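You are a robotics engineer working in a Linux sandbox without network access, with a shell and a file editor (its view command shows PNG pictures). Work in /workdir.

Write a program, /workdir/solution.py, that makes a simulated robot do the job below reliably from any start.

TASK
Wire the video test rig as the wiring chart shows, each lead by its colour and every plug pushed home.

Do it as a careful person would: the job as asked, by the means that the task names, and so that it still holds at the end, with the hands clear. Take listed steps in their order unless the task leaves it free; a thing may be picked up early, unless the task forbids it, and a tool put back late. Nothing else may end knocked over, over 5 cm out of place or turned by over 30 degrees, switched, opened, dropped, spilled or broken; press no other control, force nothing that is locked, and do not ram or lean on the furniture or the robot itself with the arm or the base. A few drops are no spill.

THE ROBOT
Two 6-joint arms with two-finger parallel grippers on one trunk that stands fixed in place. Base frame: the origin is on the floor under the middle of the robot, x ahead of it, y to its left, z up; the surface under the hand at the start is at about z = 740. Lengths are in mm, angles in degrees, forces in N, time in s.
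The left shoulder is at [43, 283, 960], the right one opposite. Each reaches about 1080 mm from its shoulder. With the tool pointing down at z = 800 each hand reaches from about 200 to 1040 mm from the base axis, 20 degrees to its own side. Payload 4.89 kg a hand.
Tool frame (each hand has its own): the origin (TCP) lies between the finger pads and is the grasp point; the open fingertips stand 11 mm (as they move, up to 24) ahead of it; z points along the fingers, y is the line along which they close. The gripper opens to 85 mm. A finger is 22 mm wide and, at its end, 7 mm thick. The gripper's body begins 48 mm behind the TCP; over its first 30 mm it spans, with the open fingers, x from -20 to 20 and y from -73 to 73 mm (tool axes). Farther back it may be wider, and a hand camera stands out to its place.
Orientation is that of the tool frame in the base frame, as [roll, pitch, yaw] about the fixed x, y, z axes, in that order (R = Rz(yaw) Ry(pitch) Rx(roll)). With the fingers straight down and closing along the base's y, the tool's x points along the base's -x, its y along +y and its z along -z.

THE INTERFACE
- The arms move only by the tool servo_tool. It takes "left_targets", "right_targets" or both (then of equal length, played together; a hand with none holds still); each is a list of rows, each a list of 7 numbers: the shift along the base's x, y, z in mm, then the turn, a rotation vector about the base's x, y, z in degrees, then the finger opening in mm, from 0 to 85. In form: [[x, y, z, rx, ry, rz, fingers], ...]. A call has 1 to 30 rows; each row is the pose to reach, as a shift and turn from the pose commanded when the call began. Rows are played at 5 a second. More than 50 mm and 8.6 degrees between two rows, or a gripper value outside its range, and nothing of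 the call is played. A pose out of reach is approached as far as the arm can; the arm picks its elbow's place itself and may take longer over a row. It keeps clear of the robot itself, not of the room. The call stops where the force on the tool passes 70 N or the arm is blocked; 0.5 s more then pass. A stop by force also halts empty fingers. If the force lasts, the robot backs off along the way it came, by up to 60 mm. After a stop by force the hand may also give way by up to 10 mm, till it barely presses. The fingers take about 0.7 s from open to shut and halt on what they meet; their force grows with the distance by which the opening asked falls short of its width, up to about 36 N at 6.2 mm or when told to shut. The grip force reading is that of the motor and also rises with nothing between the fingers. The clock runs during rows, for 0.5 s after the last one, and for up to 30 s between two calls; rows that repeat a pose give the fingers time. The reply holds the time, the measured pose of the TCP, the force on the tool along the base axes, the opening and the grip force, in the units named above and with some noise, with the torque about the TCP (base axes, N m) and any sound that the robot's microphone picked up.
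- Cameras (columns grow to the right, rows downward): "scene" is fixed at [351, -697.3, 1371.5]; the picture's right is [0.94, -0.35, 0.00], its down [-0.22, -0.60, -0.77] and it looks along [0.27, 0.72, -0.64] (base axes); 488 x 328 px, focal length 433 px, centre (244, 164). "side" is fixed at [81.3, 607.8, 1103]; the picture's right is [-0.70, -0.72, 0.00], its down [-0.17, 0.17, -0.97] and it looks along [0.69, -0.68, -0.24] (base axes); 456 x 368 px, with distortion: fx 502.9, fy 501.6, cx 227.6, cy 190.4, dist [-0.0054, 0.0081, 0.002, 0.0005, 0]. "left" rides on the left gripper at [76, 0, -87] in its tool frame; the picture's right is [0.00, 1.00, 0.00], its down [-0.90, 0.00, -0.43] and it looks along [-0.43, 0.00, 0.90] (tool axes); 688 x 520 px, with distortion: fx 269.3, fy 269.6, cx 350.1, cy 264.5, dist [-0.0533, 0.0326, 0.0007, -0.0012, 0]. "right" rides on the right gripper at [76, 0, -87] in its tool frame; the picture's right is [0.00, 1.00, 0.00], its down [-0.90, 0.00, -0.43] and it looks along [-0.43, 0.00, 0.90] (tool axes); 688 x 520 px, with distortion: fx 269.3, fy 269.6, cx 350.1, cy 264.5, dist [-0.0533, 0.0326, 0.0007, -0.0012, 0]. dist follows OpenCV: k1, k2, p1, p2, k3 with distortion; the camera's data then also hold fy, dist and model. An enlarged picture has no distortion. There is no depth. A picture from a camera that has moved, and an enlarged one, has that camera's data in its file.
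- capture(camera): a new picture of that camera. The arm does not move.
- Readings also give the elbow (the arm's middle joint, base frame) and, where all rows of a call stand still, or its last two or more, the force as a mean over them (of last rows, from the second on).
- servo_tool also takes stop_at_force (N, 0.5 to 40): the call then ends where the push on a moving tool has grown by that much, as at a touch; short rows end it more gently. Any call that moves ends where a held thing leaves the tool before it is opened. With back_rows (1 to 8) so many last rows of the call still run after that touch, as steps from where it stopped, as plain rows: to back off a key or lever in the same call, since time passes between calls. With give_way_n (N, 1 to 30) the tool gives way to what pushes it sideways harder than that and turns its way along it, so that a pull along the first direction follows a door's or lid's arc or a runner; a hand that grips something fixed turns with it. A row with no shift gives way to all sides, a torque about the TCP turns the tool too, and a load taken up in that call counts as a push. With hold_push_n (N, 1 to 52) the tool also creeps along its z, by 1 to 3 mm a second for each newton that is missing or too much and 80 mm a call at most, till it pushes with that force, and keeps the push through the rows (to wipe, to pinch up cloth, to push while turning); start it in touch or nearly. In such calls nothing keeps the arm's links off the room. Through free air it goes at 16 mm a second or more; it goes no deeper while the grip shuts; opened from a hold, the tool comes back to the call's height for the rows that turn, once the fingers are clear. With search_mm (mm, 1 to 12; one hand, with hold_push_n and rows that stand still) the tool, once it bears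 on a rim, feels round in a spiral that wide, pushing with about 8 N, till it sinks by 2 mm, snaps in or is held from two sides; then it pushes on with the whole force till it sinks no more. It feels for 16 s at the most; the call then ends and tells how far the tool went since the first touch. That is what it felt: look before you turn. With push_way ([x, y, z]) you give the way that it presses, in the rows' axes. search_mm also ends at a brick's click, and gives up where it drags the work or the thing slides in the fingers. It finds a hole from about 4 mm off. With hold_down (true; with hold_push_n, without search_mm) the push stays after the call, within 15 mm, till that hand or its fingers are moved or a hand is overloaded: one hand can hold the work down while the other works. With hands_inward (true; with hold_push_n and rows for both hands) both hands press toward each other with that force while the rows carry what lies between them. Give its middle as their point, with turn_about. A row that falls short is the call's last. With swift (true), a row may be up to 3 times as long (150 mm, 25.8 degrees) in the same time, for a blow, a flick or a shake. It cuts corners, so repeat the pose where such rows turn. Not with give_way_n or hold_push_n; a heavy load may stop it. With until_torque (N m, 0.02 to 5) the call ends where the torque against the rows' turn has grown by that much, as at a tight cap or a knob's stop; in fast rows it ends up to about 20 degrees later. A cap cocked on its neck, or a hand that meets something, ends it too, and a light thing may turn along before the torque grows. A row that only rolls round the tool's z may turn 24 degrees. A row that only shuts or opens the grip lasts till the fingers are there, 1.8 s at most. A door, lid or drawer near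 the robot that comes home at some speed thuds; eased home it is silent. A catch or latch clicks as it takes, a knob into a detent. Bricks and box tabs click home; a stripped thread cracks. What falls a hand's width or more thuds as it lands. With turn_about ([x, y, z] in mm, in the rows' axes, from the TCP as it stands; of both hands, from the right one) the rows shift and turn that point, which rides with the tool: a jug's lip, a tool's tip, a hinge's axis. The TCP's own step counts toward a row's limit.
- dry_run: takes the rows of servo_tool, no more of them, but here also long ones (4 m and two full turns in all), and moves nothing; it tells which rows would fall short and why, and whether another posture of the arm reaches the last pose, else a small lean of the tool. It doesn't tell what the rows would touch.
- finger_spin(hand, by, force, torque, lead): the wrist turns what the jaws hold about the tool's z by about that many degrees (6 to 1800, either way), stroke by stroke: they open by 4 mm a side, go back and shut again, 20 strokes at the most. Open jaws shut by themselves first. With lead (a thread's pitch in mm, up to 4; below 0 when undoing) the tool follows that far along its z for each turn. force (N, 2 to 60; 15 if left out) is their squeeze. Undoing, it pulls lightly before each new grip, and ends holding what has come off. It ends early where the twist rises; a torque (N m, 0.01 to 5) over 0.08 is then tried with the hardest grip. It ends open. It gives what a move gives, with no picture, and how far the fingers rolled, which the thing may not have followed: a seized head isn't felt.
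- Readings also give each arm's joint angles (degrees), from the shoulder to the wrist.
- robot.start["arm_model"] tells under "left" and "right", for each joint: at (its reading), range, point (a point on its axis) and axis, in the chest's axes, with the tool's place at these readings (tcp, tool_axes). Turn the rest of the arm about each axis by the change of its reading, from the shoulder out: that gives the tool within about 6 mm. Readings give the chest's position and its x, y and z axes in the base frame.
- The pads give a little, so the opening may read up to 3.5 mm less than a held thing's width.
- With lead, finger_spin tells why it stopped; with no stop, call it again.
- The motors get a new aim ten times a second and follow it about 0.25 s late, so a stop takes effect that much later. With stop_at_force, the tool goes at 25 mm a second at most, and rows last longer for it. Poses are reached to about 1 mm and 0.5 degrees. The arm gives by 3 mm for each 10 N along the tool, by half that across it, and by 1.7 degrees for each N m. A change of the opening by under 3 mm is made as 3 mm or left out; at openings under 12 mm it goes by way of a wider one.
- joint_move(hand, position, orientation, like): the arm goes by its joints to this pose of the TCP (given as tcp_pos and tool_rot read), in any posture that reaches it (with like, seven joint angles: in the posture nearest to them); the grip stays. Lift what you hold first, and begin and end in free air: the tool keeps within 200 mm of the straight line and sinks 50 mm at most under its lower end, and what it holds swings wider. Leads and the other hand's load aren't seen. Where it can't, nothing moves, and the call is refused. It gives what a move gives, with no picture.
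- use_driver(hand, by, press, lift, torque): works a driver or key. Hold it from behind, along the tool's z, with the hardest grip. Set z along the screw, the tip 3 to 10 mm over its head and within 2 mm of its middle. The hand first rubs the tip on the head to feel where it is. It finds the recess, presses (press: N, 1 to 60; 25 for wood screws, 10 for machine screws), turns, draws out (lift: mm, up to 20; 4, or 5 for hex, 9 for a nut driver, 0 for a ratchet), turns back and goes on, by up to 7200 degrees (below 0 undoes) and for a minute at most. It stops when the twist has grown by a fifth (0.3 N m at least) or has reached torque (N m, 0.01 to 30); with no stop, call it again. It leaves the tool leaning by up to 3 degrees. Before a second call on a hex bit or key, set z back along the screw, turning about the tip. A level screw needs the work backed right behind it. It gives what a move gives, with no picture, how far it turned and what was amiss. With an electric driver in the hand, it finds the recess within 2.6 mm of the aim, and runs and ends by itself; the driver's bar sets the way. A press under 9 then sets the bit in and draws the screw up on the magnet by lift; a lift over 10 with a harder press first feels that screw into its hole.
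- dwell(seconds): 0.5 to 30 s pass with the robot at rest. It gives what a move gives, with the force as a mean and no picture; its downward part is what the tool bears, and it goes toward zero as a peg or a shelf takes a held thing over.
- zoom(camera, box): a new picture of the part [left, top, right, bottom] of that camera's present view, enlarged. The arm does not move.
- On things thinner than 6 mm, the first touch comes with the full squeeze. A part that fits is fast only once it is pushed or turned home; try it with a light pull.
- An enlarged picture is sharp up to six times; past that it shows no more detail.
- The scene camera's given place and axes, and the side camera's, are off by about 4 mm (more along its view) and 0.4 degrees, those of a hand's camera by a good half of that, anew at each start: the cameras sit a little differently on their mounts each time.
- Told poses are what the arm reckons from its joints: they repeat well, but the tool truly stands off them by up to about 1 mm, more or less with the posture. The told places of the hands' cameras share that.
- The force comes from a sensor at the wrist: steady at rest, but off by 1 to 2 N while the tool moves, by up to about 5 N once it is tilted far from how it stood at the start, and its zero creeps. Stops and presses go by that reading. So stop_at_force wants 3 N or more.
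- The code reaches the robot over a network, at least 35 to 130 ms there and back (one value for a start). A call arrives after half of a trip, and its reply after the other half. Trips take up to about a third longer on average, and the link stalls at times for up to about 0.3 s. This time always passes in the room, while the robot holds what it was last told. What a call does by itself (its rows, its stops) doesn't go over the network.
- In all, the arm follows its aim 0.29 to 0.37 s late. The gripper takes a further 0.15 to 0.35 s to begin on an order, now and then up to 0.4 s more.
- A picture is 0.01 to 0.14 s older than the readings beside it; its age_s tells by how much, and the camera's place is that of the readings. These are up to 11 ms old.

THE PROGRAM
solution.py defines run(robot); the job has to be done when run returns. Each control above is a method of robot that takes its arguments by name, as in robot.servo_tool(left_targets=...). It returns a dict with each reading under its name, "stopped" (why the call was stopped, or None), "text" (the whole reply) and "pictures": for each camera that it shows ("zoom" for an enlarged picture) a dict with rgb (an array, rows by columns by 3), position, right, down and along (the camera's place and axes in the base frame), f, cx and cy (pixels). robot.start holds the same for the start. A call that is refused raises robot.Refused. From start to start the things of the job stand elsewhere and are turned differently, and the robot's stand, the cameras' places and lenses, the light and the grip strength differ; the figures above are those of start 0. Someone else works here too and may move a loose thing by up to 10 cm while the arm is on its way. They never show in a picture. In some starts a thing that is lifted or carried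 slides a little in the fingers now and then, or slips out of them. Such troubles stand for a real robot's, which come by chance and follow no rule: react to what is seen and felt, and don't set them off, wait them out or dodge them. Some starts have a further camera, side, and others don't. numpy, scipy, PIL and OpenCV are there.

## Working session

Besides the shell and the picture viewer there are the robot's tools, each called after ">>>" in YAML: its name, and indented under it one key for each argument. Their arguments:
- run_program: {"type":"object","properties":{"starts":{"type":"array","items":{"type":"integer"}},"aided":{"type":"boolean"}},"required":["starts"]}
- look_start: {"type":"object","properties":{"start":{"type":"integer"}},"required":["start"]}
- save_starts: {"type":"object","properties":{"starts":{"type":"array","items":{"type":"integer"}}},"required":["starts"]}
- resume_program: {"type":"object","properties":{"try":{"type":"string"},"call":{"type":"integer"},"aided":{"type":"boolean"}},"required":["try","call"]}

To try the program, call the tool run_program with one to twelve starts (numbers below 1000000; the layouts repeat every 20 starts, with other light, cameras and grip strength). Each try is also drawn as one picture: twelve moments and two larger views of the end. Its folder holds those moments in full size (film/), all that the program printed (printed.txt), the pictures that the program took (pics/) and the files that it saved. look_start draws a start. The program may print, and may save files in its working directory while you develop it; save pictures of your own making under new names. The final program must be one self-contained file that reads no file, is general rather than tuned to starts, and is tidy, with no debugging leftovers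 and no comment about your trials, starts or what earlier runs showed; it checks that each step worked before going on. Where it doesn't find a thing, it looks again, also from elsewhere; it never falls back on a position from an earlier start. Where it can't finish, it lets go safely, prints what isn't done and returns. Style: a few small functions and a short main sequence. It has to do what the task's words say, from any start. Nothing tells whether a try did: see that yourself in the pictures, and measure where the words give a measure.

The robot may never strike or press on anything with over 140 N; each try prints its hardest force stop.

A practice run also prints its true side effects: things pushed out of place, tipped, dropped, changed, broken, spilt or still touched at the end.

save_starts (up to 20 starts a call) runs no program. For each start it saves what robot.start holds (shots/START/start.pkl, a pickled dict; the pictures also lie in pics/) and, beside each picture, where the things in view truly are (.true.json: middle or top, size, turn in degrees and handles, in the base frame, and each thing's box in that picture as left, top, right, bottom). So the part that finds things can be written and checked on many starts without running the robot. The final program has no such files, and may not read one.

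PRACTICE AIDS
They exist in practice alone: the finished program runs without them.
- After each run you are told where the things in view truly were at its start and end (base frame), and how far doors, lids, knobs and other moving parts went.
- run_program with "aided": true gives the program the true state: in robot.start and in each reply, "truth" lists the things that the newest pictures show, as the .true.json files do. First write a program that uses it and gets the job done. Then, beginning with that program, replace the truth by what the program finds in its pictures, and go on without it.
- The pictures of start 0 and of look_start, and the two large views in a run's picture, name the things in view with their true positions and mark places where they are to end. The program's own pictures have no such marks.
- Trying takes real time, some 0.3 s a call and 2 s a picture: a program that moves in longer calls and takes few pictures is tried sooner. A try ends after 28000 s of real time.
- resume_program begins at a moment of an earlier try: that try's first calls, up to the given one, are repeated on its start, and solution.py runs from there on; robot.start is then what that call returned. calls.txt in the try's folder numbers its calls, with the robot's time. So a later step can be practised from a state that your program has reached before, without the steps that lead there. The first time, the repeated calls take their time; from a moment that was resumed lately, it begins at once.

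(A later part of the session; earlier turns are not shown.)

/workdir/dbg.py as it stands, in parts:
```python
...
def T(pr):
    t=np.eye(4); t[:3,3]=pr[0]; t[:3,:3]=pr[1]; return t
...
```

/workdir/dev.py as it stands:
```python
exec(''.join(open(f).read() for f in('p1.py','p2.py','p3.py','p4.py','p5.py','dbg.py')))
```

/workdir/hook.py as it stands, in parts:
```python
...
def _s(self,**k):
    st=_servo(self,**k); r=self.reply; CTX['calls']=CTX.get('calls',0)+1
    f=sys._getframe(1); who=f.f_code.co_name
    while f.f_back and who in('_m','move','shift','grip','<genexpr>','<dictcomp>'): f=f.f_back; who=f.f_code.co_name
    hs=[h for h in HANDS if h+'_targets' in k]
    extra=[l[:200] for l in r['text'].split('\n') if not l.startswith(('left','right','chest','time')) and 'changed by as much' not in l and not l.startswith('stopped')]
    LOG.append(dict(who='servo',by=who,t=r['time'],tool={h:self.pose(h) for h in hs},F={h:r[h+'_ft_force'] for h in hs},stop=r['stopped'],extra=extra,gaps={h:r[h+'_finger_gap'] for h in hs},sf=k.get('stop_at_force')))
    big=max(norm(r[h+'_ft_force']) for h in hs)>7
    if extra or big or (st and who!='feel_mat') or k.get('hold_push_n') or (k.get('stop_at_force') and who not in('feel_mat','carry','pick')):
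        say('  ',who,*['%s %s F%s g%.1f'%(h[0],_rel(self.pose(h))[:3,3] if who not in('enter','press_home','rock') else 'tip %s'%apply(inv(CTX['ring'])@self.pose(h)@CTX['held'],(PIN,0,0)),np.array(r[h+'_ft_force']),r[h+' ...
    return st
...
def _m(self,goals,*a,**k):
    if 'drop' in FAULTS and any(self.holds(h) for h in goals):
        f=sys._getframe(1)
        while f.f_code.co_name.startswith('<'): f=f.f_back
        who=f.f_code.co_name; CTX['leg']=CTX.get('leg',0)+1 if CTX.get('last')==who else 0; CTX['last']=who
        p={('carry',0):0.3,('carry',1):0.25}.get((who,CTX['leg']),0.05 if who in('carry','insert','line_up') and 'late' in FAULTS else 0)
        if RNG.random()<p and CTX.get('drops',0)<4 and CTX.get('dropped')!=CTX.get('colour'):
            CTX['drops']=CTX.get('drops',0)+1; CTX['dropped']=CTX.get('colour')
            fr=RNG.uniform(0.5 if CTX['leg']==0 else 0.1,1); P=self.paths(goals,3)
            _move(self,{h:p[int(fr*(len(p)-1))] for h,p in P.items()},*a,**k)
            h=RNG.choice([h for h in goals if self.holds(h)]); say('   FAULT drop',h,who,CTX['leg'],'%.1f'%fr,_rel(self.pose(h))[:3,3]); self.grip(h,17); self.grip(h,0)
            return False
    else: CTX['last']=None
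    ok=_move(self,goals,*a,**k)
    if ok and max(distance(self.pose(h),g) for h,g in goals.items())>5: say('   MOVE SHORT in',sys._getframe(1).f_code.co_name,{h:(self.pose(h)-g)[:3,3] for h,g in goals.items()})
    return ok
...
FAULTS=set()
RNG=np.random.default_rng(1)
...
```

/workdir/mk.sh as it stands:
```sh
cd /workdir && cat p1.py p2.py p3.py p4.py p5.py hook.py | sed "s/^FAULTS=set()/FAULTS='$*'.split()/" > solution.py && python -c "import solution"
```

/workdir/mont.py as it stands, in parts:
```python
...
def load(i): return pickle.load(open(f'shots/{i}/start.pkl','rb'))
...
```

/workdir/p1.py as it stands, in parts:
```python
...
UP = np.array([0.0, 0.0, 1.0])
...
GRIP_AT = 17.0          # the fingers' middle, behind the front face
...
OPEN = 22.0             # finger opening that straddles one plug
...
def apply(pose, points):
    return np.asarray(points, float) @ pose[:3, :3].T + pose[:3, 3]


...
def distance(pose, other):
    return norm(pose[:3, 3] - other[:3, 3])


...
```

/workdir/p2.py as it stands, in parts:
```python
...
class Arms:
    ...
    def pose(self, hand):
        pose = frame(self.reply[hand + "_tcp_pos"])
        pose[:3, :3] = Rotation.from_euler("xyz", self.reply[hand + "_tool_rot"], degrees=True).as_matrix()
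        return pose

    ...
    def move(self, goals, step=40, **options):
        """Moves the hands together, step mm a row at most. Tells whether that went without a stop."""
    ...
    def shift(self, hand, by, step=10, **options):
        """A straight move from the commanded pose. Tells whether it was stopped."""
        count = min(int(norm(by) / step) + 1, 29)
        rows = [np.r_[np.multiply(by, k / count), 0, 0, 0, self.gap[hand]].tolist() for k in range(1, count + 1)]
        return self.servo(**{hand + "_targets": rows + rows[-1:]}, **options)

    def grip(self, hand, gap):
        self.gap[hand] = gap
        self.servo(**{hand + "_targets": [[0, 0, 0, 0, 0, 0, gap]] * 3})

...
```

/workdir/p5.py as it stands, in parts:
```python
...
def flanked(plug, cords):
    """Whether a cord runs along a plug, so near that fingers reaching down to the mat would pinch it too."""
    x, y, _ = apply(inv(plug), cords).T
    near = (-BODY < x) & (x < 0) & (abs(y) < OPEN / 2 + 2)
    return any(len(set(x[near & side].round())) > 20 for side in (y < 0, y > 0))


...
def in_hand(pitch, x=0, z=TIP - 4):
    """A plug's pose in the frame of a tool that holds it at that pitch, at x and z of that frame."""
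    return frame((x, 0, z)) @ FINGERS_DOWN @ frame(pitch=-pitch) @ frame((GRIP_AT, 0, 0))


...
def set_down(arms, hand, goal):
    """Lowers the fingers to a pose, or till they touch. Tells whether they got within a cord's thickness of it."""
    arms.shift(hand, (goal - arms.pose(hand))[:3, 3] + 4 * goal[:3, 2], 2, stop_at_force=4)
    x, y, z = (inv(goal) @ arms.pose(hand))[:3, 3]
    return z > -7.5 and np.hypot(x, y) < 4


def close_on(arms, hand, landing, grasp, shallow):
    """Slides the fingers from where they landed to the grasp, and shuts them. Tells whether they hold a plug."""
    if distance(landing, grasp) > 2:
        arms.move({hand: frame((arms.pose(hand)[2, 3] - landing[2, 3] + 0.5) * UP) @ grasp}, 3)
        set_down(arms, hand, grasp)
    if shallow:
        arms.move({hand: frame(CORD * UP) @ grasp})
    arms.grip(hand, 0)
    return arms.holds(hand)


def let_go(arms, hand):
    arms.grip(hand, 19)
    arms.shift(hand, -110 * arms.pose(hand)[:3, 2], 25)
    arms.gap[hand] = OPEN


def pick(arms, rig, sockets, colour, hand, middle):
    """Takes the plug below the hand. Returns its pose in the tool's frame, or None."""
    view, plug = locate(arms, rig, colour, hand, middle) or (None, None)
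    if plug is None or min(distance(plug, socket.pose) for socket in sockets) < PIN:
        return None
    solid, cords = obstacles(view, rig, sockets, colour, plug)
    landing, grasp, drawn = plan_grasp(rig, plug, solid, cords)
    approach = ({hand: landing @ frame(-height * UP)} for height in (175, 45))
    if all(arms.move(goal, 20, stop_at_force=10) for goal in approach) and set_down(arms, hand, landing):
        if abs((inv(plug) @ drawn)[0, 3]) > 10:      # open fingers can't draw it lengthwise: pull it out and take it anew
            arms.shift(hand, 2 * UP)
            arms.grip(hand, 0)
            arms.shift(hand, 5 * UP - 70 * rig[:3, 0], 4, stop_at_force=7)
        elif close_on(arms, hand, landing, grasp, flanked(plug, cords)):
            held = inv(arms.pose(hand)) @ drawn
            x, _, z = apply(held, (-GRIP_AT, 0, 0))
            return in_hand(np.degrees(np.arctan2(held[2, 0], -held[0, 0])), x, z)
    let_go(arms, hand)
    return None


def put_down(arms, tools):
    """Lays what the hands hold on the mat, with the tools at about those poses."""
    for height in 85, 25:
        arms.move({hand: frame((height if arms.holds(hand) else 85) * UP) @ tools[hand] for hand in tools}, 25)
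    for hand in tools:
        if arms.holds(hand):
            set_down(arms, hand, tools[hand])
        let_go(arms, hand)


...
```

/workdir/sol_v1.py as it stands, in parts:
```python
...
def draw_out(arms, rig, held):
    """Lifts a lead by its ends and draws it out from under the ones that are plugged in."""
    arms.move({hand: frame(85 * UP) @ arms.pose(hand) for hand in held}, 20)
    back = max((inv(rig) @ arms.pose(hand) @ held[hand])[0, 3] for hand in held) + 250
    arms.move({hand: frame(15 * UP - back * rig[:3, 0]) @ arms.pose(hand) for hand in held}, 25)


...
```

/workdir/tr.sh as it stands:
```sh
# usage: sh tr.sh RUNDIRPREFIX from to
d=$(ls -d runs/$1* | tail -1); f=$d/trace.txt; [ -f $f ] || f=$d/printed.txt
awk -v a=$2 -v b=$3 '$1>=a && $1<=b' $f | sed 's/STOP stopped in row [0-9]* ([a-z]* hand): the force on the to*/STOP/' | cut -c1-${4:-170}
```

```bash
cd /workdir && python - <<'E'
exec(open('dev.py').read())
import glob
# slide moves in close_on for the first (blue) picks: force at the end of the slide and heights
for run in sorted(glob.glob('runs/03[2-5]*')):
    L=pickle.load(open(run+'/log.pkl','rb')); rig=[e for e in L if e['who']=='rig'][0]['rig']
    out=[]
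    for i,e in enumerate(L):
        if e['who']=='servo' and e['by']=='close_on' and e['t']<110 and min(e['gaps'].values())>18:
            h=list(e['tool'])[0]; p=L[i-1]
            a=(inv(rig)@p['tool'][h])[:3,3]; b=(inv(rig)@e['tool'][h])[:3,3]
            out.append('%s z%.1f->%.1f dx%.0f F%s g%.1f'%(h[0],a[2],b[2],(b-a)[0],np.round(rig[:3,:3].T@e['F'][h],1),e['gaps'][h]))
    print(run[5:],' | '.join(out))
E
```

```text
032_start19 l z27.5->27.1 dx-18 F[ 0.6 -0.7 -0.1] g22.1 | r z27.0->26.9 dx-17 F[ 0.5  0.1 -0.1] g21.6
032_start217 l z27.2->27.1 dx-18 F[0.2 0.1 0.4] g21.7 | r z27.7->28.4 dx-20 F[ 1.6 -0.1  3. ] g22.8
032_start228 l z27.5->26.9 dx-21 F[ 0.1 -0.2 -0.4] g22.3 | r z26.4->24.5 dx-21 F[ 1.8 -0.6  1.5] g22.3
032_start237 l z27.8->27.0 dx-18 F[ 0.7 -0.2  0.6] g22.4 | r z27.6->27.4 dx-18 F[-0.1 -0.1  0.7] g22.4
032_start250 l z27.1->27.2 dx-18 F[0.5 1.  0.5] g22.1 | r z26.7->26.3 dx-18 F[-0.2 -0.5  1. ] g22.4
032_start252 l z27.5->27.0 dx-21 F[0.2 0.4 0.2] g22.3 | r z27.6->27.3 dx-22 F[-0.1 -0.7  0.1] g21.6
032_start262 l z27.6->27.1 dx-21 F[-0.3  1.3  0.4] g22.0 | r z27.1->27.2 dx-14 F[ 1.2 -1.   0. ] g22.0
032_start264 l z27.1->26.8 dx-19 F[ 1.2 -0.3  0.3] g22.3 | r z27.0->26.5 dx-22 F[0.1 0.1 0.5] g22.3
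032_start276 l z27.5->27.2 dx-17 F[-0.2 -0.8  0.5] g22.0 | r z27.3->27.3 dx-21 F[ 0.2 -0.5  0.7] g22.3
032_start76 l z27.5->27.1 dx-18 F[ 0.1 -0.2 -0.4] g21.4 | r z27.3->27.2 dx-21 F[1.7 1.4 2.4] g23.8
033_start217 l z27.1->26.8 dx-18 F[ 0.2 -0.3  0.7] g21.7 | r z27.4->27.3 dx-17 F[ 0.8 -0.1  0.2] g22.0
033_start228 l z27.6->27.1 dx-21 F[ 0.1  0.1 -0.6] g22.0 | r z27.3->26.8 dx-20 F[ 0.3  0.6 -1.7] g21.6
033_start237 l z27.7->27.6 dx-18 F[ 0.9 -0.7  0.1] g22.4 | r z28.3->27.4 dx-18 F[ 0.4 -0.4  1. ] g22.4
033_start257 l z27.4->27.7 dx-20 F[ 0.1 -0.3 -0.2] g21.9 | r z27.7->27.4 dx-18 F[0.4 0.6 0.8] g22.4
033_start262 l z27.4->27.1 dx-21 F[-0.4  1.5  0.1] g22.0 | r z27.2->27.1 dx-16 F[ 1.7 -1.2 -0.4] g22.0
033_start264 l z27.2->26.8 dx-19 F[-0.2  0.4  0.2] g22.3 | r z27.1->26.5 dx-21 F[-0.1  0.2  0.9] g22.3
033_start276 l z27.5->27.3 dx-17 F[ 0.  -1.2  0.7] g22.0 | r z27.8->27.4 dx-20 F[-0.2 -1.3  0.1] g22.3
033_start76 l z27.1->27.0 dx-19 F[ 0.2 -0.7 -0.5] g21.4 | r z27.0->26.6 dx-18 F[0.7 0.1 0.5] g22.4
034_start201 l z27.5->27.1 dx-17 F[-1.1  1.2  0.4] g22.1 | r z27.8->27.6 dx-20 F[ 1.9 -0.5 -0.8] g22.4
034_start203 l z27.5->27.3 dx-21 F[0.5 0.7 0. ] g22.3 | r z28.1->27.5 dx-18 F[ 1.  -0.5  0.9] g21.6
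034_start205 l z27.3->26.8 dx-21 F[-0.1 -0.2  0.9] g21.9 | r z27.1->28.2 dx-21 F[ 1.7 -0.1  4.1] g20.1
034_start206 l z27.5->26.8 dx-21 F[-0.1  0.3  0.1] g22.4 | r z27.1->26.6 dx-18 F[ 0.6 -0.6 -0.5] g21.6
034_start207 l z27.3->27.1 dx-18 F[0.6 0.4 1. ] g21.9 | r z26.9->26.6 dx-16 F[0.3 0.  0.4] g22.4
034_start209 l z27.7->27.3 dx-18 F[ 0.1  1.  -0.3] g22.1 | r z27.4->27.1 dx-21 F[0.4 0.3 0.7] g22.3
034_start210 l z27.6->28.0 dx-21 F[-0.2  0.6  0.1] g22.0 | r z27.5->27.5 dx-20 F[ 1.7 -1.5  2. ] g22.4
034_start211 l z27.7->27.4 dx-22 F[ 0.9  0.7 -0.8] g22.0 | r z27.4->27.1 dx-18 F[ 1.1 -0.4  0.1] g21.6
034_start212 l z27.5->26.8 dx-20 F[0.1 0.6 0.4] g22.0 | r z26.8->26.6 dx-16 F[ 0.2  0.7 -0.4] g22.4
034_start213 l z27.4->27.1 dx-20 F[0.5 0.4 0.5] g21.9 | r z27.1->26.9 dx-19 F[ 0.3 -0.9  1.1] g22.4
035_start221 l z27.8->27.6 dx-20 F[-0.1  0.4 -0.1] g22.5 | r z27.1->26.7 dx-20 F[ 0.4 -1.   0.5] g21.5
035_start222 l z26.8->31.9 dx-21 F[ 6.1  0.2 11.5] g23.5 | r z30.0->31.1 dx-9 F[-0.2  0.   0.9] g22.1
035_start224 l z27.6->27.0 dx-18 F[ 0.5 -0.4  0.2] g21.6 | r z28.3->27.7 dx-18 F[ 0.8 -0.2  0.3] g21.9
035_start226 l z27.5->27.4 dx-21 F[-0.8  0.1 -1.8] g21.6 | r z27.4->27.5 dx-21 F[1.6 0.2 3. ] g22.8
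035_start227 l z27.3->26.9 dx-20 F[ 1.   0.3 -0.5] g22.1 | r z27.3->32.5 dx-18 F[ 6.5 -0.6 10.2] g23.7
035_start229 l z28.0->27.7 dx-20 F[ 0.4 -0.1  0.3] g22.4 | r z27.8->27.2 dx-18 F[1.  0.2 0. ] g21.6
035_start230 l z27.5->27.5 dx-20 F[ 0.2 -0.5 -0.7] g21.9 | r z27.8->27.7 dx-21 F[0.5 0.4 1. ] g21.6
035_start234 l z27.4->27.0 dx-21 F[-0.2  0.1 -0.4] g22.4 | r z28.1->27.5 dx-18 F[ 1.  -0.4  0.6] g21.6
035_start235 l z27.8->27.3 dx-21 F[0.9 0.  1.2] g22.1 | r z28.0->28.0 dx-19 F[1.1 0.  1.7] g21.6
035_start238 l z27.1->27.2 dx-21 F[0.2 0.1 0. ] g21.7 | r z26.8->26.5 dx-22 F[ 1.  -0.6  0.5] g22.0
```

```bash
cd /workdir && cat p1.py p2.py p3.py p4.py p5.py > sol_v2.py && cp p5.py p5_v2.py && python - <<'E'
s=open('p5.py').read()
old=s[s.index("    if all(arms.move(goal, 20, stop_at_force=10) for goal in approach) and set_down(arms, hand, landing):"):s.index("def put_down(")]
new='''    if (all(arms.move(goal, 20, stop_at_force=10) for goal in approach)
            and set_down(arms, hand, landing)
            and (distance(plug, drawn) < 5 or draw_out(arms, hand, (drawn - plug)[:3, 3]))
            and close_on(arms, hand, landing, grasp, flanked(plug, cords))):
        held = inv(arms.pose(hand)) @ drawn
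        x, _, z = apply(held, (-GRIP_AT, 0, 0))
        return in_hand(np.degrees(np.arctan2(held[2, 0], -held[0, 0])), x, z)
    let_go(arms, hand)
    return None


'''
s=s.replace(old,new)
s=s.replace('''def close_on(arms''','''def draw_out(arms, hand, by):
    """Moves the plug between the fingers over the mat, held lest they ride up on it. Tells whether it came freely."""
    arms.grip(hand, 0)
    stopped = arms.shift(hand, by + 0.5 * UP, 3, stop_at_force=7)
    arms.grip(hand, OPEN)
    return not stopped


def close_on(arms''')
open('p5.py','w').write(s)
h=open('hook.py').read()
h=h.replace("if extra or big or (st","if extra or big or who in('draw_out','close_on') and 'one' in FAULTS or (st")
open('hook.py','w').write(h)
E
awk 'length>120{print FILENAME": "FNR": "$0}' p5.py; sh mk.sh one
```

```text
(no output)
```

>>> run_program:
  starts: [222,227,64,69,76,205,210,229]
  aided: true

```text
start 222: the program ran to its end; ended at 184 s after 96 calls; force stops 0; side effects: none; picture: runs/036_start222/film.png
truly, at the start (base frame, mm): video lead middle [679.0, 102.0, 753.0]; jack plug middle [678.0, 334.0, 756.0], turned -68.0 degrees; jack plug middle [680.0, -130.0, 756.0], turned -14.0 degrees; audio lead middle [649.0, -44.0, 753.0]; jack plug middle [648.0, 188.0, 756.0], turned -69.0 degrees; jack plug middle [649.0, -276.0, 756.0], turned -47.0 degrees; video lead middle [617.0, 90.0, 753.0]; jack plug middle [616.0, 322.0, 756.0], turned -69.0 degrees; jack plug middle [618.0, -142.0, 756.0], turned -47.0 degrees; video lead middle [586.0, -30.0, 753.0]; jack plug middle [586.0, 202.0, 756.0], turned -66.0 degrees; jack plug middle [587.0, -262.0, 756.0], turned -25.0 degrees; audio lead middle [555.0, 108.0, 753.0];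 jack plug middle [554.0, 340.0, 756.0], turned -39.0 degrees; jack plug middle [556.0, -124.0, 756.0], turned -18.0 degrees; video lead middle [525.0, -42.0, 753.0]
truly, at the end (base frame, mm): video lead middle [588.0, 13.0, 772.0]; jack plug middle [707.0, 96.0, 792.0], turned 96.0 degrees; jack plug middle [707.0, -67.0, 792.0], turned 107.0 degrees; audio lead middle [641.0, -44.0, 753.0]; jack plug middle [648.0, 188.0, 756.0], turned -4.0 degrees; jack plug middle [649.0, -275.0, 756.0], turned -168.0 degrees; video lead middle [617.0, 90.0, 753.0]; jack plug middle [614.0, 322.0, 756.0], turned -6.0 degrees; jack plug middle [618.0, -142.0, 756.0], turned -167.0 degrees; video lead middle [586.0, -30.0, 753.0]; jack plug middle [586.0, 202.0, 756.0], turned -9.0 degrees; jack plug middle [587.0, -262.0, 756.0], turned -160.0 degrees; audio lead middle [555.0, 108.0, 753.0]; jack plug middle [554.0, 340.0, 756.0], turned 1.0 degrees; jack plug middle [556.0, -124.0, 756.0], turned -179.0 degrees; video lead middle [525.0, -42.0, 753.0]
Not done: the wiring, since one.

start 227: the program ran to its end; ended at 187 s after 99 calls; force stops 0; side effects: none; picture: runs/036_start227/film.png
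truly, at the start (base frame, mm): video lead middle [728.0, 193.0, 753.0]; jack plug middle [730.0, 425.0, 756.0], turned -68.0 degrees; jack plug middle [725.0, -39.0, 756.0], turned -15.0 degrees; audio lead middle [695.0, 48.0, 753.0]; jack plug middle [697.0, 279.0, 756.0], turned -70.0 degrees; jack plug middle [692.0, -185.0, 756.0], turned -48.0 degrees; video lead middle [665.0, 182.0, 753.0]; jack plug middle [668.0, 414.0, 756.0], turned -70.0 degrees; jack plug middle [663.0, -50.0, 756.0], turned -48.0 degrees; video lead middle [633.0, 62.0, 753.0]; jack plug middle [636.0, 294.0, 756.0], turned -67.0 degrees; jack plug middle [631.0, -170.0, 756.0], turned -26.0 degrees; audio lead middle [604.0, 200.0, 753.0]; jack plug middle [606.0, 432.0, 756.0], turned -40.0 degrees; jack plug middle [601.0, -32.0, 756.0], turned -19.0 degrees; video lead middle [571.0, 51.0, 753.0]
truly, at the end (base frame, mm): video lead middle [635.0, 105.0, 772.0]; jack plug middle [755.0, 186.0, 792.0], turned 92.0 degrees; jack plug middle [753.0, 23.0, 792.0], turned 89.0 degrees; audio lead middle [688.0, 47.0, 753.0]; jack plug middle [698.0, 279.0, 756.0], turned -21.0 degrees; jack plug middle [693.0, -184.0, 756.0], turned -99.0 degrees; video lead middle [665.0, 182.0, 753.0]; jack plug middle [668.0, 414.0, 756.0], turned -11.0 degrees; jack plug middle [663.0, -50.0, 756.0], turned -167.0 degrees; video lead middle [633.0, 62.0, 753.0]; jack plug middle [636.0, 294.0, 756.0], turned -12.0 degrees; jack plug middle [631.0, -170.0, 756.0], turned -162.0 degrees; audio lead middle [604.0, 200.0, 753.0]; jack plug middle [606.0, 433.0, 756.0], turned -14.0 degrees; jack plug middle [601.0, -32.0, 756.0], turned -82.0 degrees; video lead middle [571.0, 51.0, 753.0]
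Not done: the wiring, since one.

start 64: the program ran to its end; ended at 176 s after 96 calls; force stops 0; side effects: none; picture: runs/036_start64/film.png
truly, at the start (base frame, mm): video lead middle [787.0, 141.0, 753.0]; jack plug middle [785.0, 373.0, 756.0], turned -67.0 degrees; jack plug middle [788.0, -91.0, 756.0], turned -14.0 degrees; audio lead middle [756.0, -5.0, 753.0]; jack plug middle [755.0, 227.0, 756.0], turned -69.0 degrees; jack plug middle [758.0, -237.0, 756.0], turned -47.0 degrees; video lead middle [725.0, 129.0, 753.0]; jack plug middle [723.0, 361.0, 756.0], turned -69.0 degrees; jack plug middle [726.0, -103.0, 756.0], turned -47.0 degrees; video lead middle [694.0, 8.0, 753.0]; jack plug middle [693.0, 240.0, 756.0], turned -66.0 degrees; jack plug middle [696.0, -224.0, 756.0], turned -25.0 degrees; audio lead middle [663.0, 146.0, 753.0]; jack plug middle [661.0, 378.0, 756.0], turned -39.0 degrees; jack plug middle [664.0, -86.0, 756.0], turned -18.0 degrees; video lead middle [632.0, -4.0, 753.0]
truly, at the end (base frame, mm): video lead middle [696.0, 51.0, 772.0]; jack plug middle [814.0, 135.0, 792.0], turned 100.0 degrees; jack plug middle [815.0, -29.0, 792.0], turned 90.0 degrees; audio lead middle [749.0, -6.0, 753.0]; jack plug middle [755.0, 226.0, 756.0], turned -14.0 degrees; jack plug middle [758.0, -237.0, 756.0], turned -153.0 degrees; video lead middle [725.0, 129.0, 753.0]; jack plug middle [724.0, 361.0, 756.0], turned 117.0 degrees; jack plug middle [726.0, -104.0, 756.0], turned 60.0 degrees; video lead middle [694.0, 8.0, 753.0]; jack plug middle [693.0, 240.0, 756.0], turned 114.0 degrees; jack plug middle [696.0, -224.0, 756.0], turned 17.0 degrees; audio lead middle [663.0, 146.0,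 753.0]; jack plug middle [662.0, 378.0, 756.0], turned -140.0 degrees; jack plug middle [664.0, -86.0, 756.0], turned -41.0 degrees; video lead middle [632.0, -4.0, 753.0]
Not done: the wiring, since one.

start 69: the program ran to its end; ended at 182 s after 96 calls; force stops 0; side effects: none; picture: runs/036_start69/film.png
truly, at the start (base frame, mm): video lead middle [679.0, 56.0, 753.0]; jack plug middle [683.0, 288.0, 756.0], turned -150.0 degrees; jack plug middle [676.0, -176.0, 756.0], turned 1.0 degrees; audio lead middle [646.0, -90.0, 753.0]; jack plug middle [649.0, 142.0, 756.0], turned -151.0 degrees; jack plug middle [642.0, -322.0, 756.0], turned -5.0 degrees; video lead middle [617.0, 45.0, 753.0]; jack plug middle [620.0, 277.0, 756.0], turned -150.0 degrees; jack plug middle [613.0, -187.0, 756.0], turned -3.0 degrees; video lead middle [584.0, -75.0, 753.0]; jack plug middle [588.0, 157.0, 756.0], turned -146.0 degrees; jack plug middle [581.0, -307.0, 756.0], turned -5.0 degrees; audio lead middle [555.0, 64.0, 753.0]; jack plug middle [559.0, 296.0, 756.0], turned -144.0 degrees; jack plug middle [552.0, -168.0, 756.0], turned -3.0 degrees; video lead middle [522.0, -86.0, 753.0]
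truly, at the end (base frame, mm): video lead middle [586.0, -32.0, 772.0]; jack plug middle [706.0, 49.0, 792.0], turned 77.0 degrees; jack plug middle [704.0, -115.0, 792.0], turned 88.0 degrees; audio lead middle [639.0, -90.0, 753.0]; jack plug middle [650.0, 142.0, 756.0], turned -27.0 degrees; jack plug middle [643.0, -321.0, 756.0], turned 2.0 degrees; video lead middle [617.0, 45.0, 753.0]; jack plug middle [620.0, 277.0, 756.0], turned -11.0 degrees; jack plug middle [613.0, -187.0, 756.0], turned 174.0 degrees; video lead middle [584.0, -75.0, 753.0]; jack plug middle [588.0, 157.0, 756.0], turned -22.0 degrees; jack plug middle [580.0, -307.0, 756.0], turned 94.0 degrees; audio lead middle [555.0, 64.0, 753.0]; jack plug middle [559.0, 296.0, 756.0], turned -16.0 degrees; jack plug middle [552.0, -168.0, 756.0], turned -4.0 degrees; video lead middle [522.0, -86.0, 753.0]
Not done: the wiring, since one.

start 76: the program ran to its end; ended at 183 s after 96 calls; force stops 0; side effects: none; picture: runs/036_start76/film.png
truly, at the start (base frame, mm): video lead middle [692.0, 98.0, 753.0]; jack plug middle [692.0, 330.0, 756.0], turned -59.0 degrees; jack plug middle [692.0, -134.0, 756.0], turned -20.0 degrees; audio lead middle [661.0, -48.0, 753.0]; jack plug middle [661.0, 184.0, 756.0], turned -62.0 degrees; jack plug middle [661.0, -280.0, 756.0], turned -53.0 degrees; video lead middle [630.0, 86.0, 753.0]; jack plug middle [630.0, 318.0, 756.0], turned -62.0 degrees; jack plug middle [630.0, -146.0, 756.0], turned -53.0 degrees; video lead middle [599.0, -34.0, 753.0]; jack plug middle [599.0, 198.0, 756.0], turned -63.0 degrees; jack plug middle [599.0, -266.0, 756.0], turned -32.0 degrees; audio lead middle [568.0, 104.0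, 753.0]; jack plug middle [568.0, 336.0, 756.0], turned -40.0 degrees; jack plug middle [568.0, -128.0, 756.0], turned -24.0 degrees; video lead middle [537.0, -46.0, 753.0]
truly, at the end (base frame, mm): video lead middle [600.0, 9.0, 772.0]; jack plug middle [719.0, 92.0, 792.0], turned 131.0 degrees; jack plug middle [719.0, -72.0, 792.0], turned 8.0 degrees; audio lead middle [655.0, -48.0, 753.0]; jack plug middle [661.0, 184.0, 756.0], turned 125.0 degrees; jack plug middle [661.0, -279.0, 756.0], turned 171.0 degrees; video lead middle [630.0, 86.0, 753.0]; jack plug middle [630.0, 318.0, 756.0], turned 0.0 degrees; jack plug middle [630.0, -146.0, 756.0], turned -176.0 degrees; video lead middle [599.0, -34.0, 753.0]; jack plug middle [599.0, 198.0, 756.0], turned 11.0 degrees; jack plug middle [599.0, -266.0, 756.0], turned 160.0 degrees; audio lead middle [568.0, 104.0, 753.0]; jack plug middle [568.0, 336.0, 756.0], turned 0.0 degrees; jack plug middle [568.0, -128.0, 756.0], turned 178.0 degrees; video lead middle [537.0, -46.0, 753.0]
Not done: the wiring, since one.

start 205: the program ran to its end; ended at 273 s after 130 calls; force stops 0; side effects: none; picture: runs/036_start205/film.png
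truly, at the start (base frame, mm): video lead middle [692.0, 148.0, 753.0]; jack plug middle [692.0, 380.0, 756.0], turned -59.0 degrees; jack plug middle [692.0, -84.0, 756.0], turned -20.0 degrees; audio lead middle [661.0, 2.0, 753.0]; jack plug middle [661.0, 234.0, 756.0], turned -62.0 degrees; jack plug middle [661.0, -230.0, 756.0], turned -53.0 degrees; video lead middle [630.0, 136.0, 753.0]; jack plug middle [630.0, 368.0, 756.0], turned -62.0 degrees; jack plug middle [630.0, -96.0, 756.0], turned -53.0 degrees; video lead middle [599.0, 16.0, 753.0]; jack plug middle [599.0, 248.0, 756.0], turned -63.0 degrees; jack plug middle [599.0, -216.0, 756.0], turned -32.0 degrees; audio lead middle [568.0, 154.0, 753.0]; jack plug middle [568.0, 386.0, 756.0], turned -40.0 degrees; jack plug middle [568.0, -78.0, 756.0], turned -24.0 degrees; video lead middle [537.0, 4.0, 753.0]
truly, at the end (base frame, mm): video lead middle [601.0, 59.0, 772.0]; jack plug middle [719.0, 142.0, 792.0], turned 158.0 degrees; jack plug middle [720.0, -22.0, 792.0], turned -153.0 degrees; audio lead middle [654.0, 1.0, 753.0]; jack plug middle [661.0, 233.0, 756.0], turned -141.0 degrees; jack plug middle [661.0, -231.0, 756.0], turned -38.0 degrees; video lead middle [630.0, 136.0, 753.0]; jack plug middle [630.0, 368.0, 756.0], turned -10.0 degrees; jack plug middle [630.0, -96.0, 756.0], turned -170.0 degrees; video lead middle [599.0, 16.0, 753.0]; jack plug middle [599.0, 248.0, 756.0], turned 1.0 degrees; jack plug middle [599.0, -216.0, 756.0], turned 179.0 degrees; audio lead middle [568.0, 154.0, 753.0]; jack plug middle [568.0, 386.0, 756.0], turned 0.0 degrees; jack plug middle [568.0, -78.0, 756.0], turned 180.0 degrees; video lead middle [537.0, 4.0, 753.0]
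Not done: the wiring, since one.

start 210: the program ran to its end; ended at 180 s after 96 calls; force stops 0; side effects: none; picture: runs/036_start210/film.png
truly, at the start (base frame, mm): video lead middle [703.0, 68.0, 753.0]; jack plug middle [542.0, 235.0, 756.0], turned -24.0 degrees; jack plug middle [863.0, -100.0, 756.0], turned 30.0 degrees; audio lead middle [781.0, -59.0, 753.0]; jack plug middle [620.0, 108.0, 756.0], turned -26.0 degrees; jack plug middle [942.0, -226.0, 756.0], turned -4.0 degrees; video lead middle [666.0, 16.0, 753.0]; jack plug middle [505.0, 183.0, 756.0], turned -26.0 degrees; jack plug middle [827.0, -151.0, 756.0], turned -4.0 degrees; video lead middle [727.0, -92.0, 753.0]; jack plug middle [566.0, 75.0, 756.0], turned -23.0 degrees; jack plug middle [888.0, -259.0, 756.0], turned 19.0 degrees; audio lead middle [609.0, -14.0, 753.0]; jack plug middle [448.0, 153.0, 756.0], turned 5.0 degrees; jack plug middle [770.0, -181.0, 756.0], turned 25.0 degrees; video lead middle [690.0, -144.0, 753.0]
truly, at the end (base frame, mm): video lead middle [699.0, -60.0, 772.0]; jack plug middle [727.0, 82.0, 792.0], turned 147.0 degrees; jack plug middle [840.0, -36.0, 792.0], turned 134.0 degrees; audio lead middle [776.0, -64.0, 753.0]; jack plug middle [621.0, 108.0, 756.0], turned -97.0 degrees; jack plug middle [941.0, -226.0, 756.0], turned 6.0 degrees; video lead middle [666.0, 16.0, 753.0]; jack plug middle [505.0, 183.0, 756.0], turned 45.0 degrees; jack plug middle [827.0, -151.0, 756.0], turned -137.0 degrees; video lead middle [727.0, -92.0, 753.0]; jack plug middle [566.0, 75.0, 756.0], turned 44.0 degrees; jack plug middle [888.0, -259.0, 756.0], turned -137.0 degrees; audio lead middle [609.0, -14.0,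 753.0]; jack plug middle [448.0, 153.0, 756.0], turned 44.0 degrees; jack plug middle [770.0, -181.0, 756.0], turned -136.0 degrees; video lead middle [690.0, -144.0, 753.0]
Not done: the wiring, since one.

start 229: the program ran to its end; ended at 181 s after 99 calls; force stops 0; side effects: none; picture: runs/036_start229/film.png
truly, at the start (base frame, mm): video lead middle [679.0, 56.0, 753.0]; jack plug middle [683.0, 288.0, 756.0], turned -150.0 degrees; jack plug middle [676.0, -176.0, 756.0], turned 1.0 degrees; audio lead middle [646.0, -90.0, 753.0]; jack plug middle [649.0, 142.0, 756.0], turned -151.0 degrees; jack plug middle [642.0, -322.0, 756.0], turned -5.0 degrees; video lead middle [617.0, 45.0, 753.0]; jack plug middle [620.0, 277.0, 756.0], turned -150.0 degrees; jack plug middle [613.0, -187.0, 756.0], turned -3.0 degrees; video lead middle [584.0, -75.0, 753.0]; jack plug middle [588.0, 157.0, 756.0], turned -146.0 degrees; jack plug middle [581.0, -307.0, 756.0], turned -5.0 degrees; audio lead middle [555.0, 64.0, 753.0]; jack plug middle [559.0, 296.0, 756.0], turned -144.0 degrees; jack plug middle [552.0, -168.0, 756.0], turned -3.0 degrees; video lead middle [522.0, -86.0, 753.0]
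truly, at the end (base frame, mm): video lead middle [586.0, -32.0, 772.0]; jack plug middle [706.0, 49.0, 792.0], turned 95.0 degrees; jack plug middle [704.0, -115.0, 792.0], turned 88.0 degrees; audio lead middle [638.0, -89.0, 753.0]; jack plug middle [650.0, 143.0, 756.0], turned -170.0 degrees; jack plug middle [643.0, -319.0, 756.0], turned -5.0 degrees; video lead middle [617.0, 45.0, 753.0]; jack plug middle [621.0, 277.0, 756.0], turned -8.0 degrees; jack plug middle [613.0, -187.0, 756.0], turned 179.0 degrees; video lead middle [584.0, -75.0, 753.0]; jack plug middle [588.0, 157.0, 756.0], turned -10.0 degrees; jack plug middle [581.0, -307.0, 756.0], turned -20.0 degrees; audio lead middle [555.0, 64.0, 753.0]; jack plug middle [559.0, 296.0, 756.0], turned -10.0 degrees; jack plug middle [552.0, -168.0, 756.0], turned -4.0 degrees; video lead middle [522.0, -86.0, 753.0]
Not done: the wiring, since one.
```

```bash
cd /workdir && for r in runs/036_*; do echo $r; awk '$1<112' $r/trace.txt | grep "draw_out\|close_on\|FLANK" | sed 's/  */ /g' | awk '{printf "%s; ", $0} END{print ""}' | sed 's/draw_out/D/g; s/close_on/C/g' | cut -c1-560; done; sh tr.sh 036_start205 95 150 180; grep -h held runs/036_*/trace.txt | cut -c7-100 | head -24
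```

```text
runs/036_start205
 72 D l [-46.4 289.7 27.6] F[ 0. 0. -0.5] g13.6 ;  75 D l [-74.3 289.1 27.8] F[ 0.7 -0.4 -1.1] g13.6 ;  77 D l [-74.2 289.1 27.8] F[ 0.8 -0.4 -1.2] g21.9 ;  78 C l [-67.7 284.5 27.3] F[-0.6 -0.4 0.6] g21.9 ;  81 C l [-67.7 284.5 27.1] F[-0.7 -0.4 1.2] g13.3 ;  102 D r [ -47.8 -166.4 28.1] F[ 0.7 -0.3 1.6] g13.6 ;  105 D r [ -74.9 -166.3 28.3] F[ 0.8 -0.3 0. ] g13.6 ;  106 D r [ -74.6 -166.2 28.9] F[ 1.5 -0.5 1.9] g21.9 ;  108 C r [ -68.9 -161.6 27.5] F[ 0.1 -0.5 0.2] g21.9 ;  111 C r [ -68. -161.7 27. ] F[-0.1 -0.6 0.4] g13.3 ; 
runs/036_start210
 72 D l [-47.1 288.7 27.8] F[-0.1 0.3 0. ] g14.1 ;  75 D l [-73.4 288.3 28. ] F[ 0.1 0.5 -0.2] g14.1 ;  76 D l [-73.4 288.3 28.1] F[ 0. 0.7 -0.3] g22.4 ;  78 C l [-67.6 283.7 27.6] F[-1.4 0.2 0. ] g22.4 ;  81 C l [-67.7 283.9 27. ] F[-0.9 0.3 0.7] g13.3 ;  101 D r [ -47.9 -167.3 27.6] F[-0.6 -0.9 0.9] g13.7 ;  104 D r [ -75.3 -167.4 27.8] F[-0.5 0.3 -0.2] g13.7 ;  106 D r [ -75.1 -167.4 28.3] F[0.1 0.5 2.1] g22.0 ;  108 C r [ -68.5 -161.6 26.7] F[ 0.1 -0.5 0.5] g22.0 ;  111 C r [ -68.3 -161.7 26.6] F[ 0.1 -0.3 1.3] g13.3 ; 
runs/036_start222
 74 D l [-44. 288.1 27.7] F[ 1.3 -0.2 3.5] g13.7 ;  77 D l [-74. 287.9 28. ] F[0.1 0.4 1.8] g13.7 ;  78 D l [-73.9 287.9 28.3] F[0.9 0.1 3. ] g22.1 ;  80 C l [-68.6 282.4 27.1] F[0.5 0.2 0.7] g22.3 ;  83 C l [-68. 283.2 26.8] F[0.1 0.3 2.1] g13.2 ;  103 D r [ -46.5 -163.7 28.6] F[-0.8 -0.4 3.6] g13.7 ;  106 D r [ -73.5 -164. 28.9] F[-0.5 -0.8 1.3] g13.7 ;  108 D r [ -73.3 -163.8 29.4] F[ 0.9 -0.1 2.6] g22.1 ;  110 C r [ -68.2 -159. 28. ] F[-0.5 -0.1 1.3] g22.1 ; 
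runs/036_start227
 75 D l [-46.8 287.5 27.6] F[ 1.3 -0.5 1.5] g13.5 ;  78 D l [-73.6 287.5 28. ] F[ 0.9 -1.2 -0.1] g13.5 ;  80 D l [-73.6 287.5 28.1] F[ 0.8 -0.6 0.3] g22.4 ;  82 C l [-67.1 282.8 27.3] F[ 0.7 -0.3 0.2] g22.4 ;  85 C l [-67.1 282.6 26.9] F[ 0.2 -0.5 0.2] g12.7 ;  106 D r [ -47.7 -166.9 27.4] F[-0.4 0.2 1.5] g13.5 ;  108 D r [ -74.4 -166.6 27.6] F[0.4 0.8 0.2] g13.5 ;  110 D r [ -74.3 -166.7 27.9] F[1.3 0.3 1.9] g22.4 ; 
runs/036_start229
 70 D l [-48.4 290.1 28. ] F[0.5 0.7 1.5] g13.6 ;  73 D l [-75.4 290. 28.4] F[ 0.3 -0.1 0.7] g13.6 ;  75 D l [-75.6 290.1 28.3] F[-0.1 -0.3 0.4] g22.4 ;  77 C l [-67.9 284.3 27.5] F[ 0.4 -0.1 0.2] g22.4 ;  80 C l [-67.6 284.7 27.5] F[-0.9 -0.2 2. ] g13.1 ;  100 D r [ -47.5 -169.6 27.6] F[-0.1 0.5 -0.1] g14.1 ;  103 D r [ -74.2 -169.8 27.8] F[ 1. 0.7 -0.5] g14.1 ;  104 D r [ -74. -169.8 28.3] F[1.5 0.2 0.8] g22.4 ;  106 C r [ -69.2 -159.8 27.4] F[-0.4 -0.2 -0.6] g22.4 ;  109 C r [ -68.6 -160. 27.3] F[-0.5 0.6 2.6] g12.8 ; 
runs/036_start64
 70 D l [-48.2 288.7 28.1] F[0.2 0.2 1.9] g13.7 ;  72 D l [-72.2 288.9 28.3] F[-0.3 -0.3 0.5] g13.7 ;  74 D l [-72.2 288.9 28.3] F[-0.1 -0.2 0.4] g22.4 ;  76 C l [-66.4 283.4 27.2] F[ 0.5 0.6 -0.1] g22.4 ;  78 C l [-66.4 283.5 27.1] F[-0.2 -0.1 1. ] g13.3 ;  99 D r [ -47.9 -166.9 28.6] F[0.4 0.4 2. ] g13.7 ;  102 D r [ -74.8 -166.8 28.6] F[ 1.5 -0.3 -0.1] g13.7 ;  103 D r [ -74.6 -166.9 29.3] F[1.8 0.3 0.6] g22.4 ;  105 C r [ -69.2 -162.5 28. ] F[ 0.6 -0.2 0.9] g22.4 ;  108 C r [ -68.6 -162.3 27.4] F[ 0. -0.1 0.6] g13.3 ; 
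runs/036_start69
 72 D l [-48.3 286.2 27.7] F[-0.5 -0.3 0.4] g13.7 ;  75 D l [-74.7 286.7 28.2] F[ 0. -0.3 -0.5] g13.7 ;  76 D l [-74.7 286.7 28.2] F[-0.1 -0.2 -0.5] g22.7 ;  78 C l [-69.1 282. 27.4] F[-0.3 0.4 0.8] g22.3 ;  81 C l [-68.5 281.9 27. ] F[-0.8 0.1 0.9] g13.3 ;  102 D r [ -45.4 -166.6 27.4] F[-0.8 2.5 3.8] g13.7 ;  105 D r [ -72.4 -166.4 27.7] F[-0.2 1.9 0.9] g13.7 ;  106 D r [ -72.3 -166.5 28.2] F[1. 2.7 3.1] g22.3 ;  108 C r [ -65.9 -161.1 27.2] F[0.4 1.1 0. ] g22.3 ;  111 C r [ -65.8 -161. 26.6] F[0.1 1.8 1.4] g13.3 ; 
runs/036_start76
 73 D l [-49.4 290.5 27.5] F[-0.4 -0.8 1. ] g13.5 ;  76 D l [-73.5 290.6 27.7] F[ 0.7 -1.1 0.4] g13.5 ;  77 D l [-73.5 290.6 27.6] F[ 0.5 -0.9 0.2] g22.1 ;  79 C l [-68.1 284.8 27.7] F[ 0. 0.1 -0.5] g22.4 ;  82 C l [-68.6 285.6 27.3] F[0.3 0. 0.6] g13.2 ;  103 D r [ -48.3 -168.6 27.5] F[-0.1 1. 1.1] g13.5 ;  105 D r [ -72.1 -168.4 27.7] F[0.8 0.7 0.2] g13.5 ;  107 D r [ -71.9 -168.5 28.2] F[1.5 0.9 2.2] g22.1 ;  109 C r [ -66.6 -163.3 27.4] F[ 0.2 -0.1 -0.1] g22.4 ; 
  100    set_down r [ -47.9 -166.4   27.6] F[-0.1 -0.4  0.3] g22.4 STOP
  102    draw_out r [ -47.8 -166.4   28.1] F[ 0.7 -0.3  1.6] g13.6 
  105    draw_out r [ -74.9 -166.3   28.3] F[ 0.8 -0.3  0. ] g13.6 
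  106    draw_out r [ -74.6 -166.2   28.9] F[ 1.5 -0.5  1.9] g21.9 
  108    close_on r [ -68.9 -161.6   27.5] F[ 0.1 -0.5  0.2] g21.9 
  109    set_down r [ -68.  -161.7   26.8] F[-0.2 -1.1  0. ] g21.9 STOP
  111    close_on r [ -68.  -161.7   27. ] F[-0.1 -0.6  0.4] g13.3 
  111 carry True
  115    carry l [-81.3 273.6  99.6] F[ 0.  -0.5 -0.1] g13.3 r [ -81.7 -151.4   99. ] F[ 0.9 -0.5 -0.1] g0.0 STOP! stopped in row 1 (right hand): the held thing left the tool; the 
  115 put_down
  122    set_down l [-67.4 284.7  27. ] F[-0.5 -0.6  1.3] g13.3 STOP
  128   -> carry False
  132    again blue [ 0.  -0.3  0. ]
  142    again blue [-0.1 -0.2  0. ]
  142 take
   carry l [-81.3 273.6  99.6] F[ 0.  -0.5 -0.1] g13.3 r [ -81.7 -151.4   99. ] F[ 0.9 -0.5 -0
   #104 held blue c0.48 d[ 0.3 -0.1  0.1] a[-0.1 -0.   0.6]
   #116 held blue c0.41 d[ 2.2 -0.1 -1.6] a[-0.1  0.   0.3]
   #70 held blue c0.41 d[-0.8  0.  -0.5] a[-0.4 -0.   0.1]
   #82 held blue c0.43 d[ 0.6 -0.1 -0.3] a[-0.2  0.   0.7]
   #70 held blue c0.31 d[2.  0.3 0.9] a[-0.1  0.   2.5]
   #82 held blue c0.42 d[ 2.2 -0.1 -1.2] a[ 0.  -0.   0.3]
   #73 held blue c0.44 d[-0.3 -0.2 -0.7] a[-0.5 -0.   0. ]
   #85 held blue c0.33 d[0.8 0.1 0. ] a[-0.1  0.   0.2]
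   #70 held blue c0.42 d[ 1.3 -0.1 -0.7] a[-0.3  0.   0.6]
   #82 held blue c0.43 d[ 0.2 -0.4 -0.2] a[-0.2  0.   0.5]
   #85 held blue c0.45 d[ 0.   0.  -0.2] a[-0.1 -0.   0. ]
   #70 held blue c0.36 d[-0.5 -0.1  0.4] a[-0.4 -0.   0.3]
   #82 held blue c0.46 d[ 1.5 -0.3 -0.5] a[-0.2  0.   0.6]
   #70 held blue c0.41 d[ 1.3  0.  -0.9] a[-0.5 -0.   0.3]
   #82 held blue c0.43 d[ 1.1 -0.1 -0.2] a[ 0.1 -0.   0.8]
   #70 held blue c0.49 d[-0.  -0.1 -0.1] a[-0.2  0.   3.2]
   #82 held blue c0.46 d[-1.3 -0.1  0. ] a[-0.1  0.   2.5]
```

```bash
cd /workdir && python - <<'E'
h=open('hook.py').read()
h=h.replace("        if RNG.random()<p and CTX","        if 'later' in FAULTS: p=0.12 if who in('insert','line_up') or (who=='carry' and CTX['leg']==3) else 0\n        if RNG.random()<p and CTX")
h=h.replace("who in('draw_out','close_on') and 'one' in FAULTS","who in('draw_out','close_on') and ('one' in FAULTS or 'later' in FAULTS)")
open('hook.py','w').write(h)
E
sh mk.sh drop later
```

```text
(no output)
```

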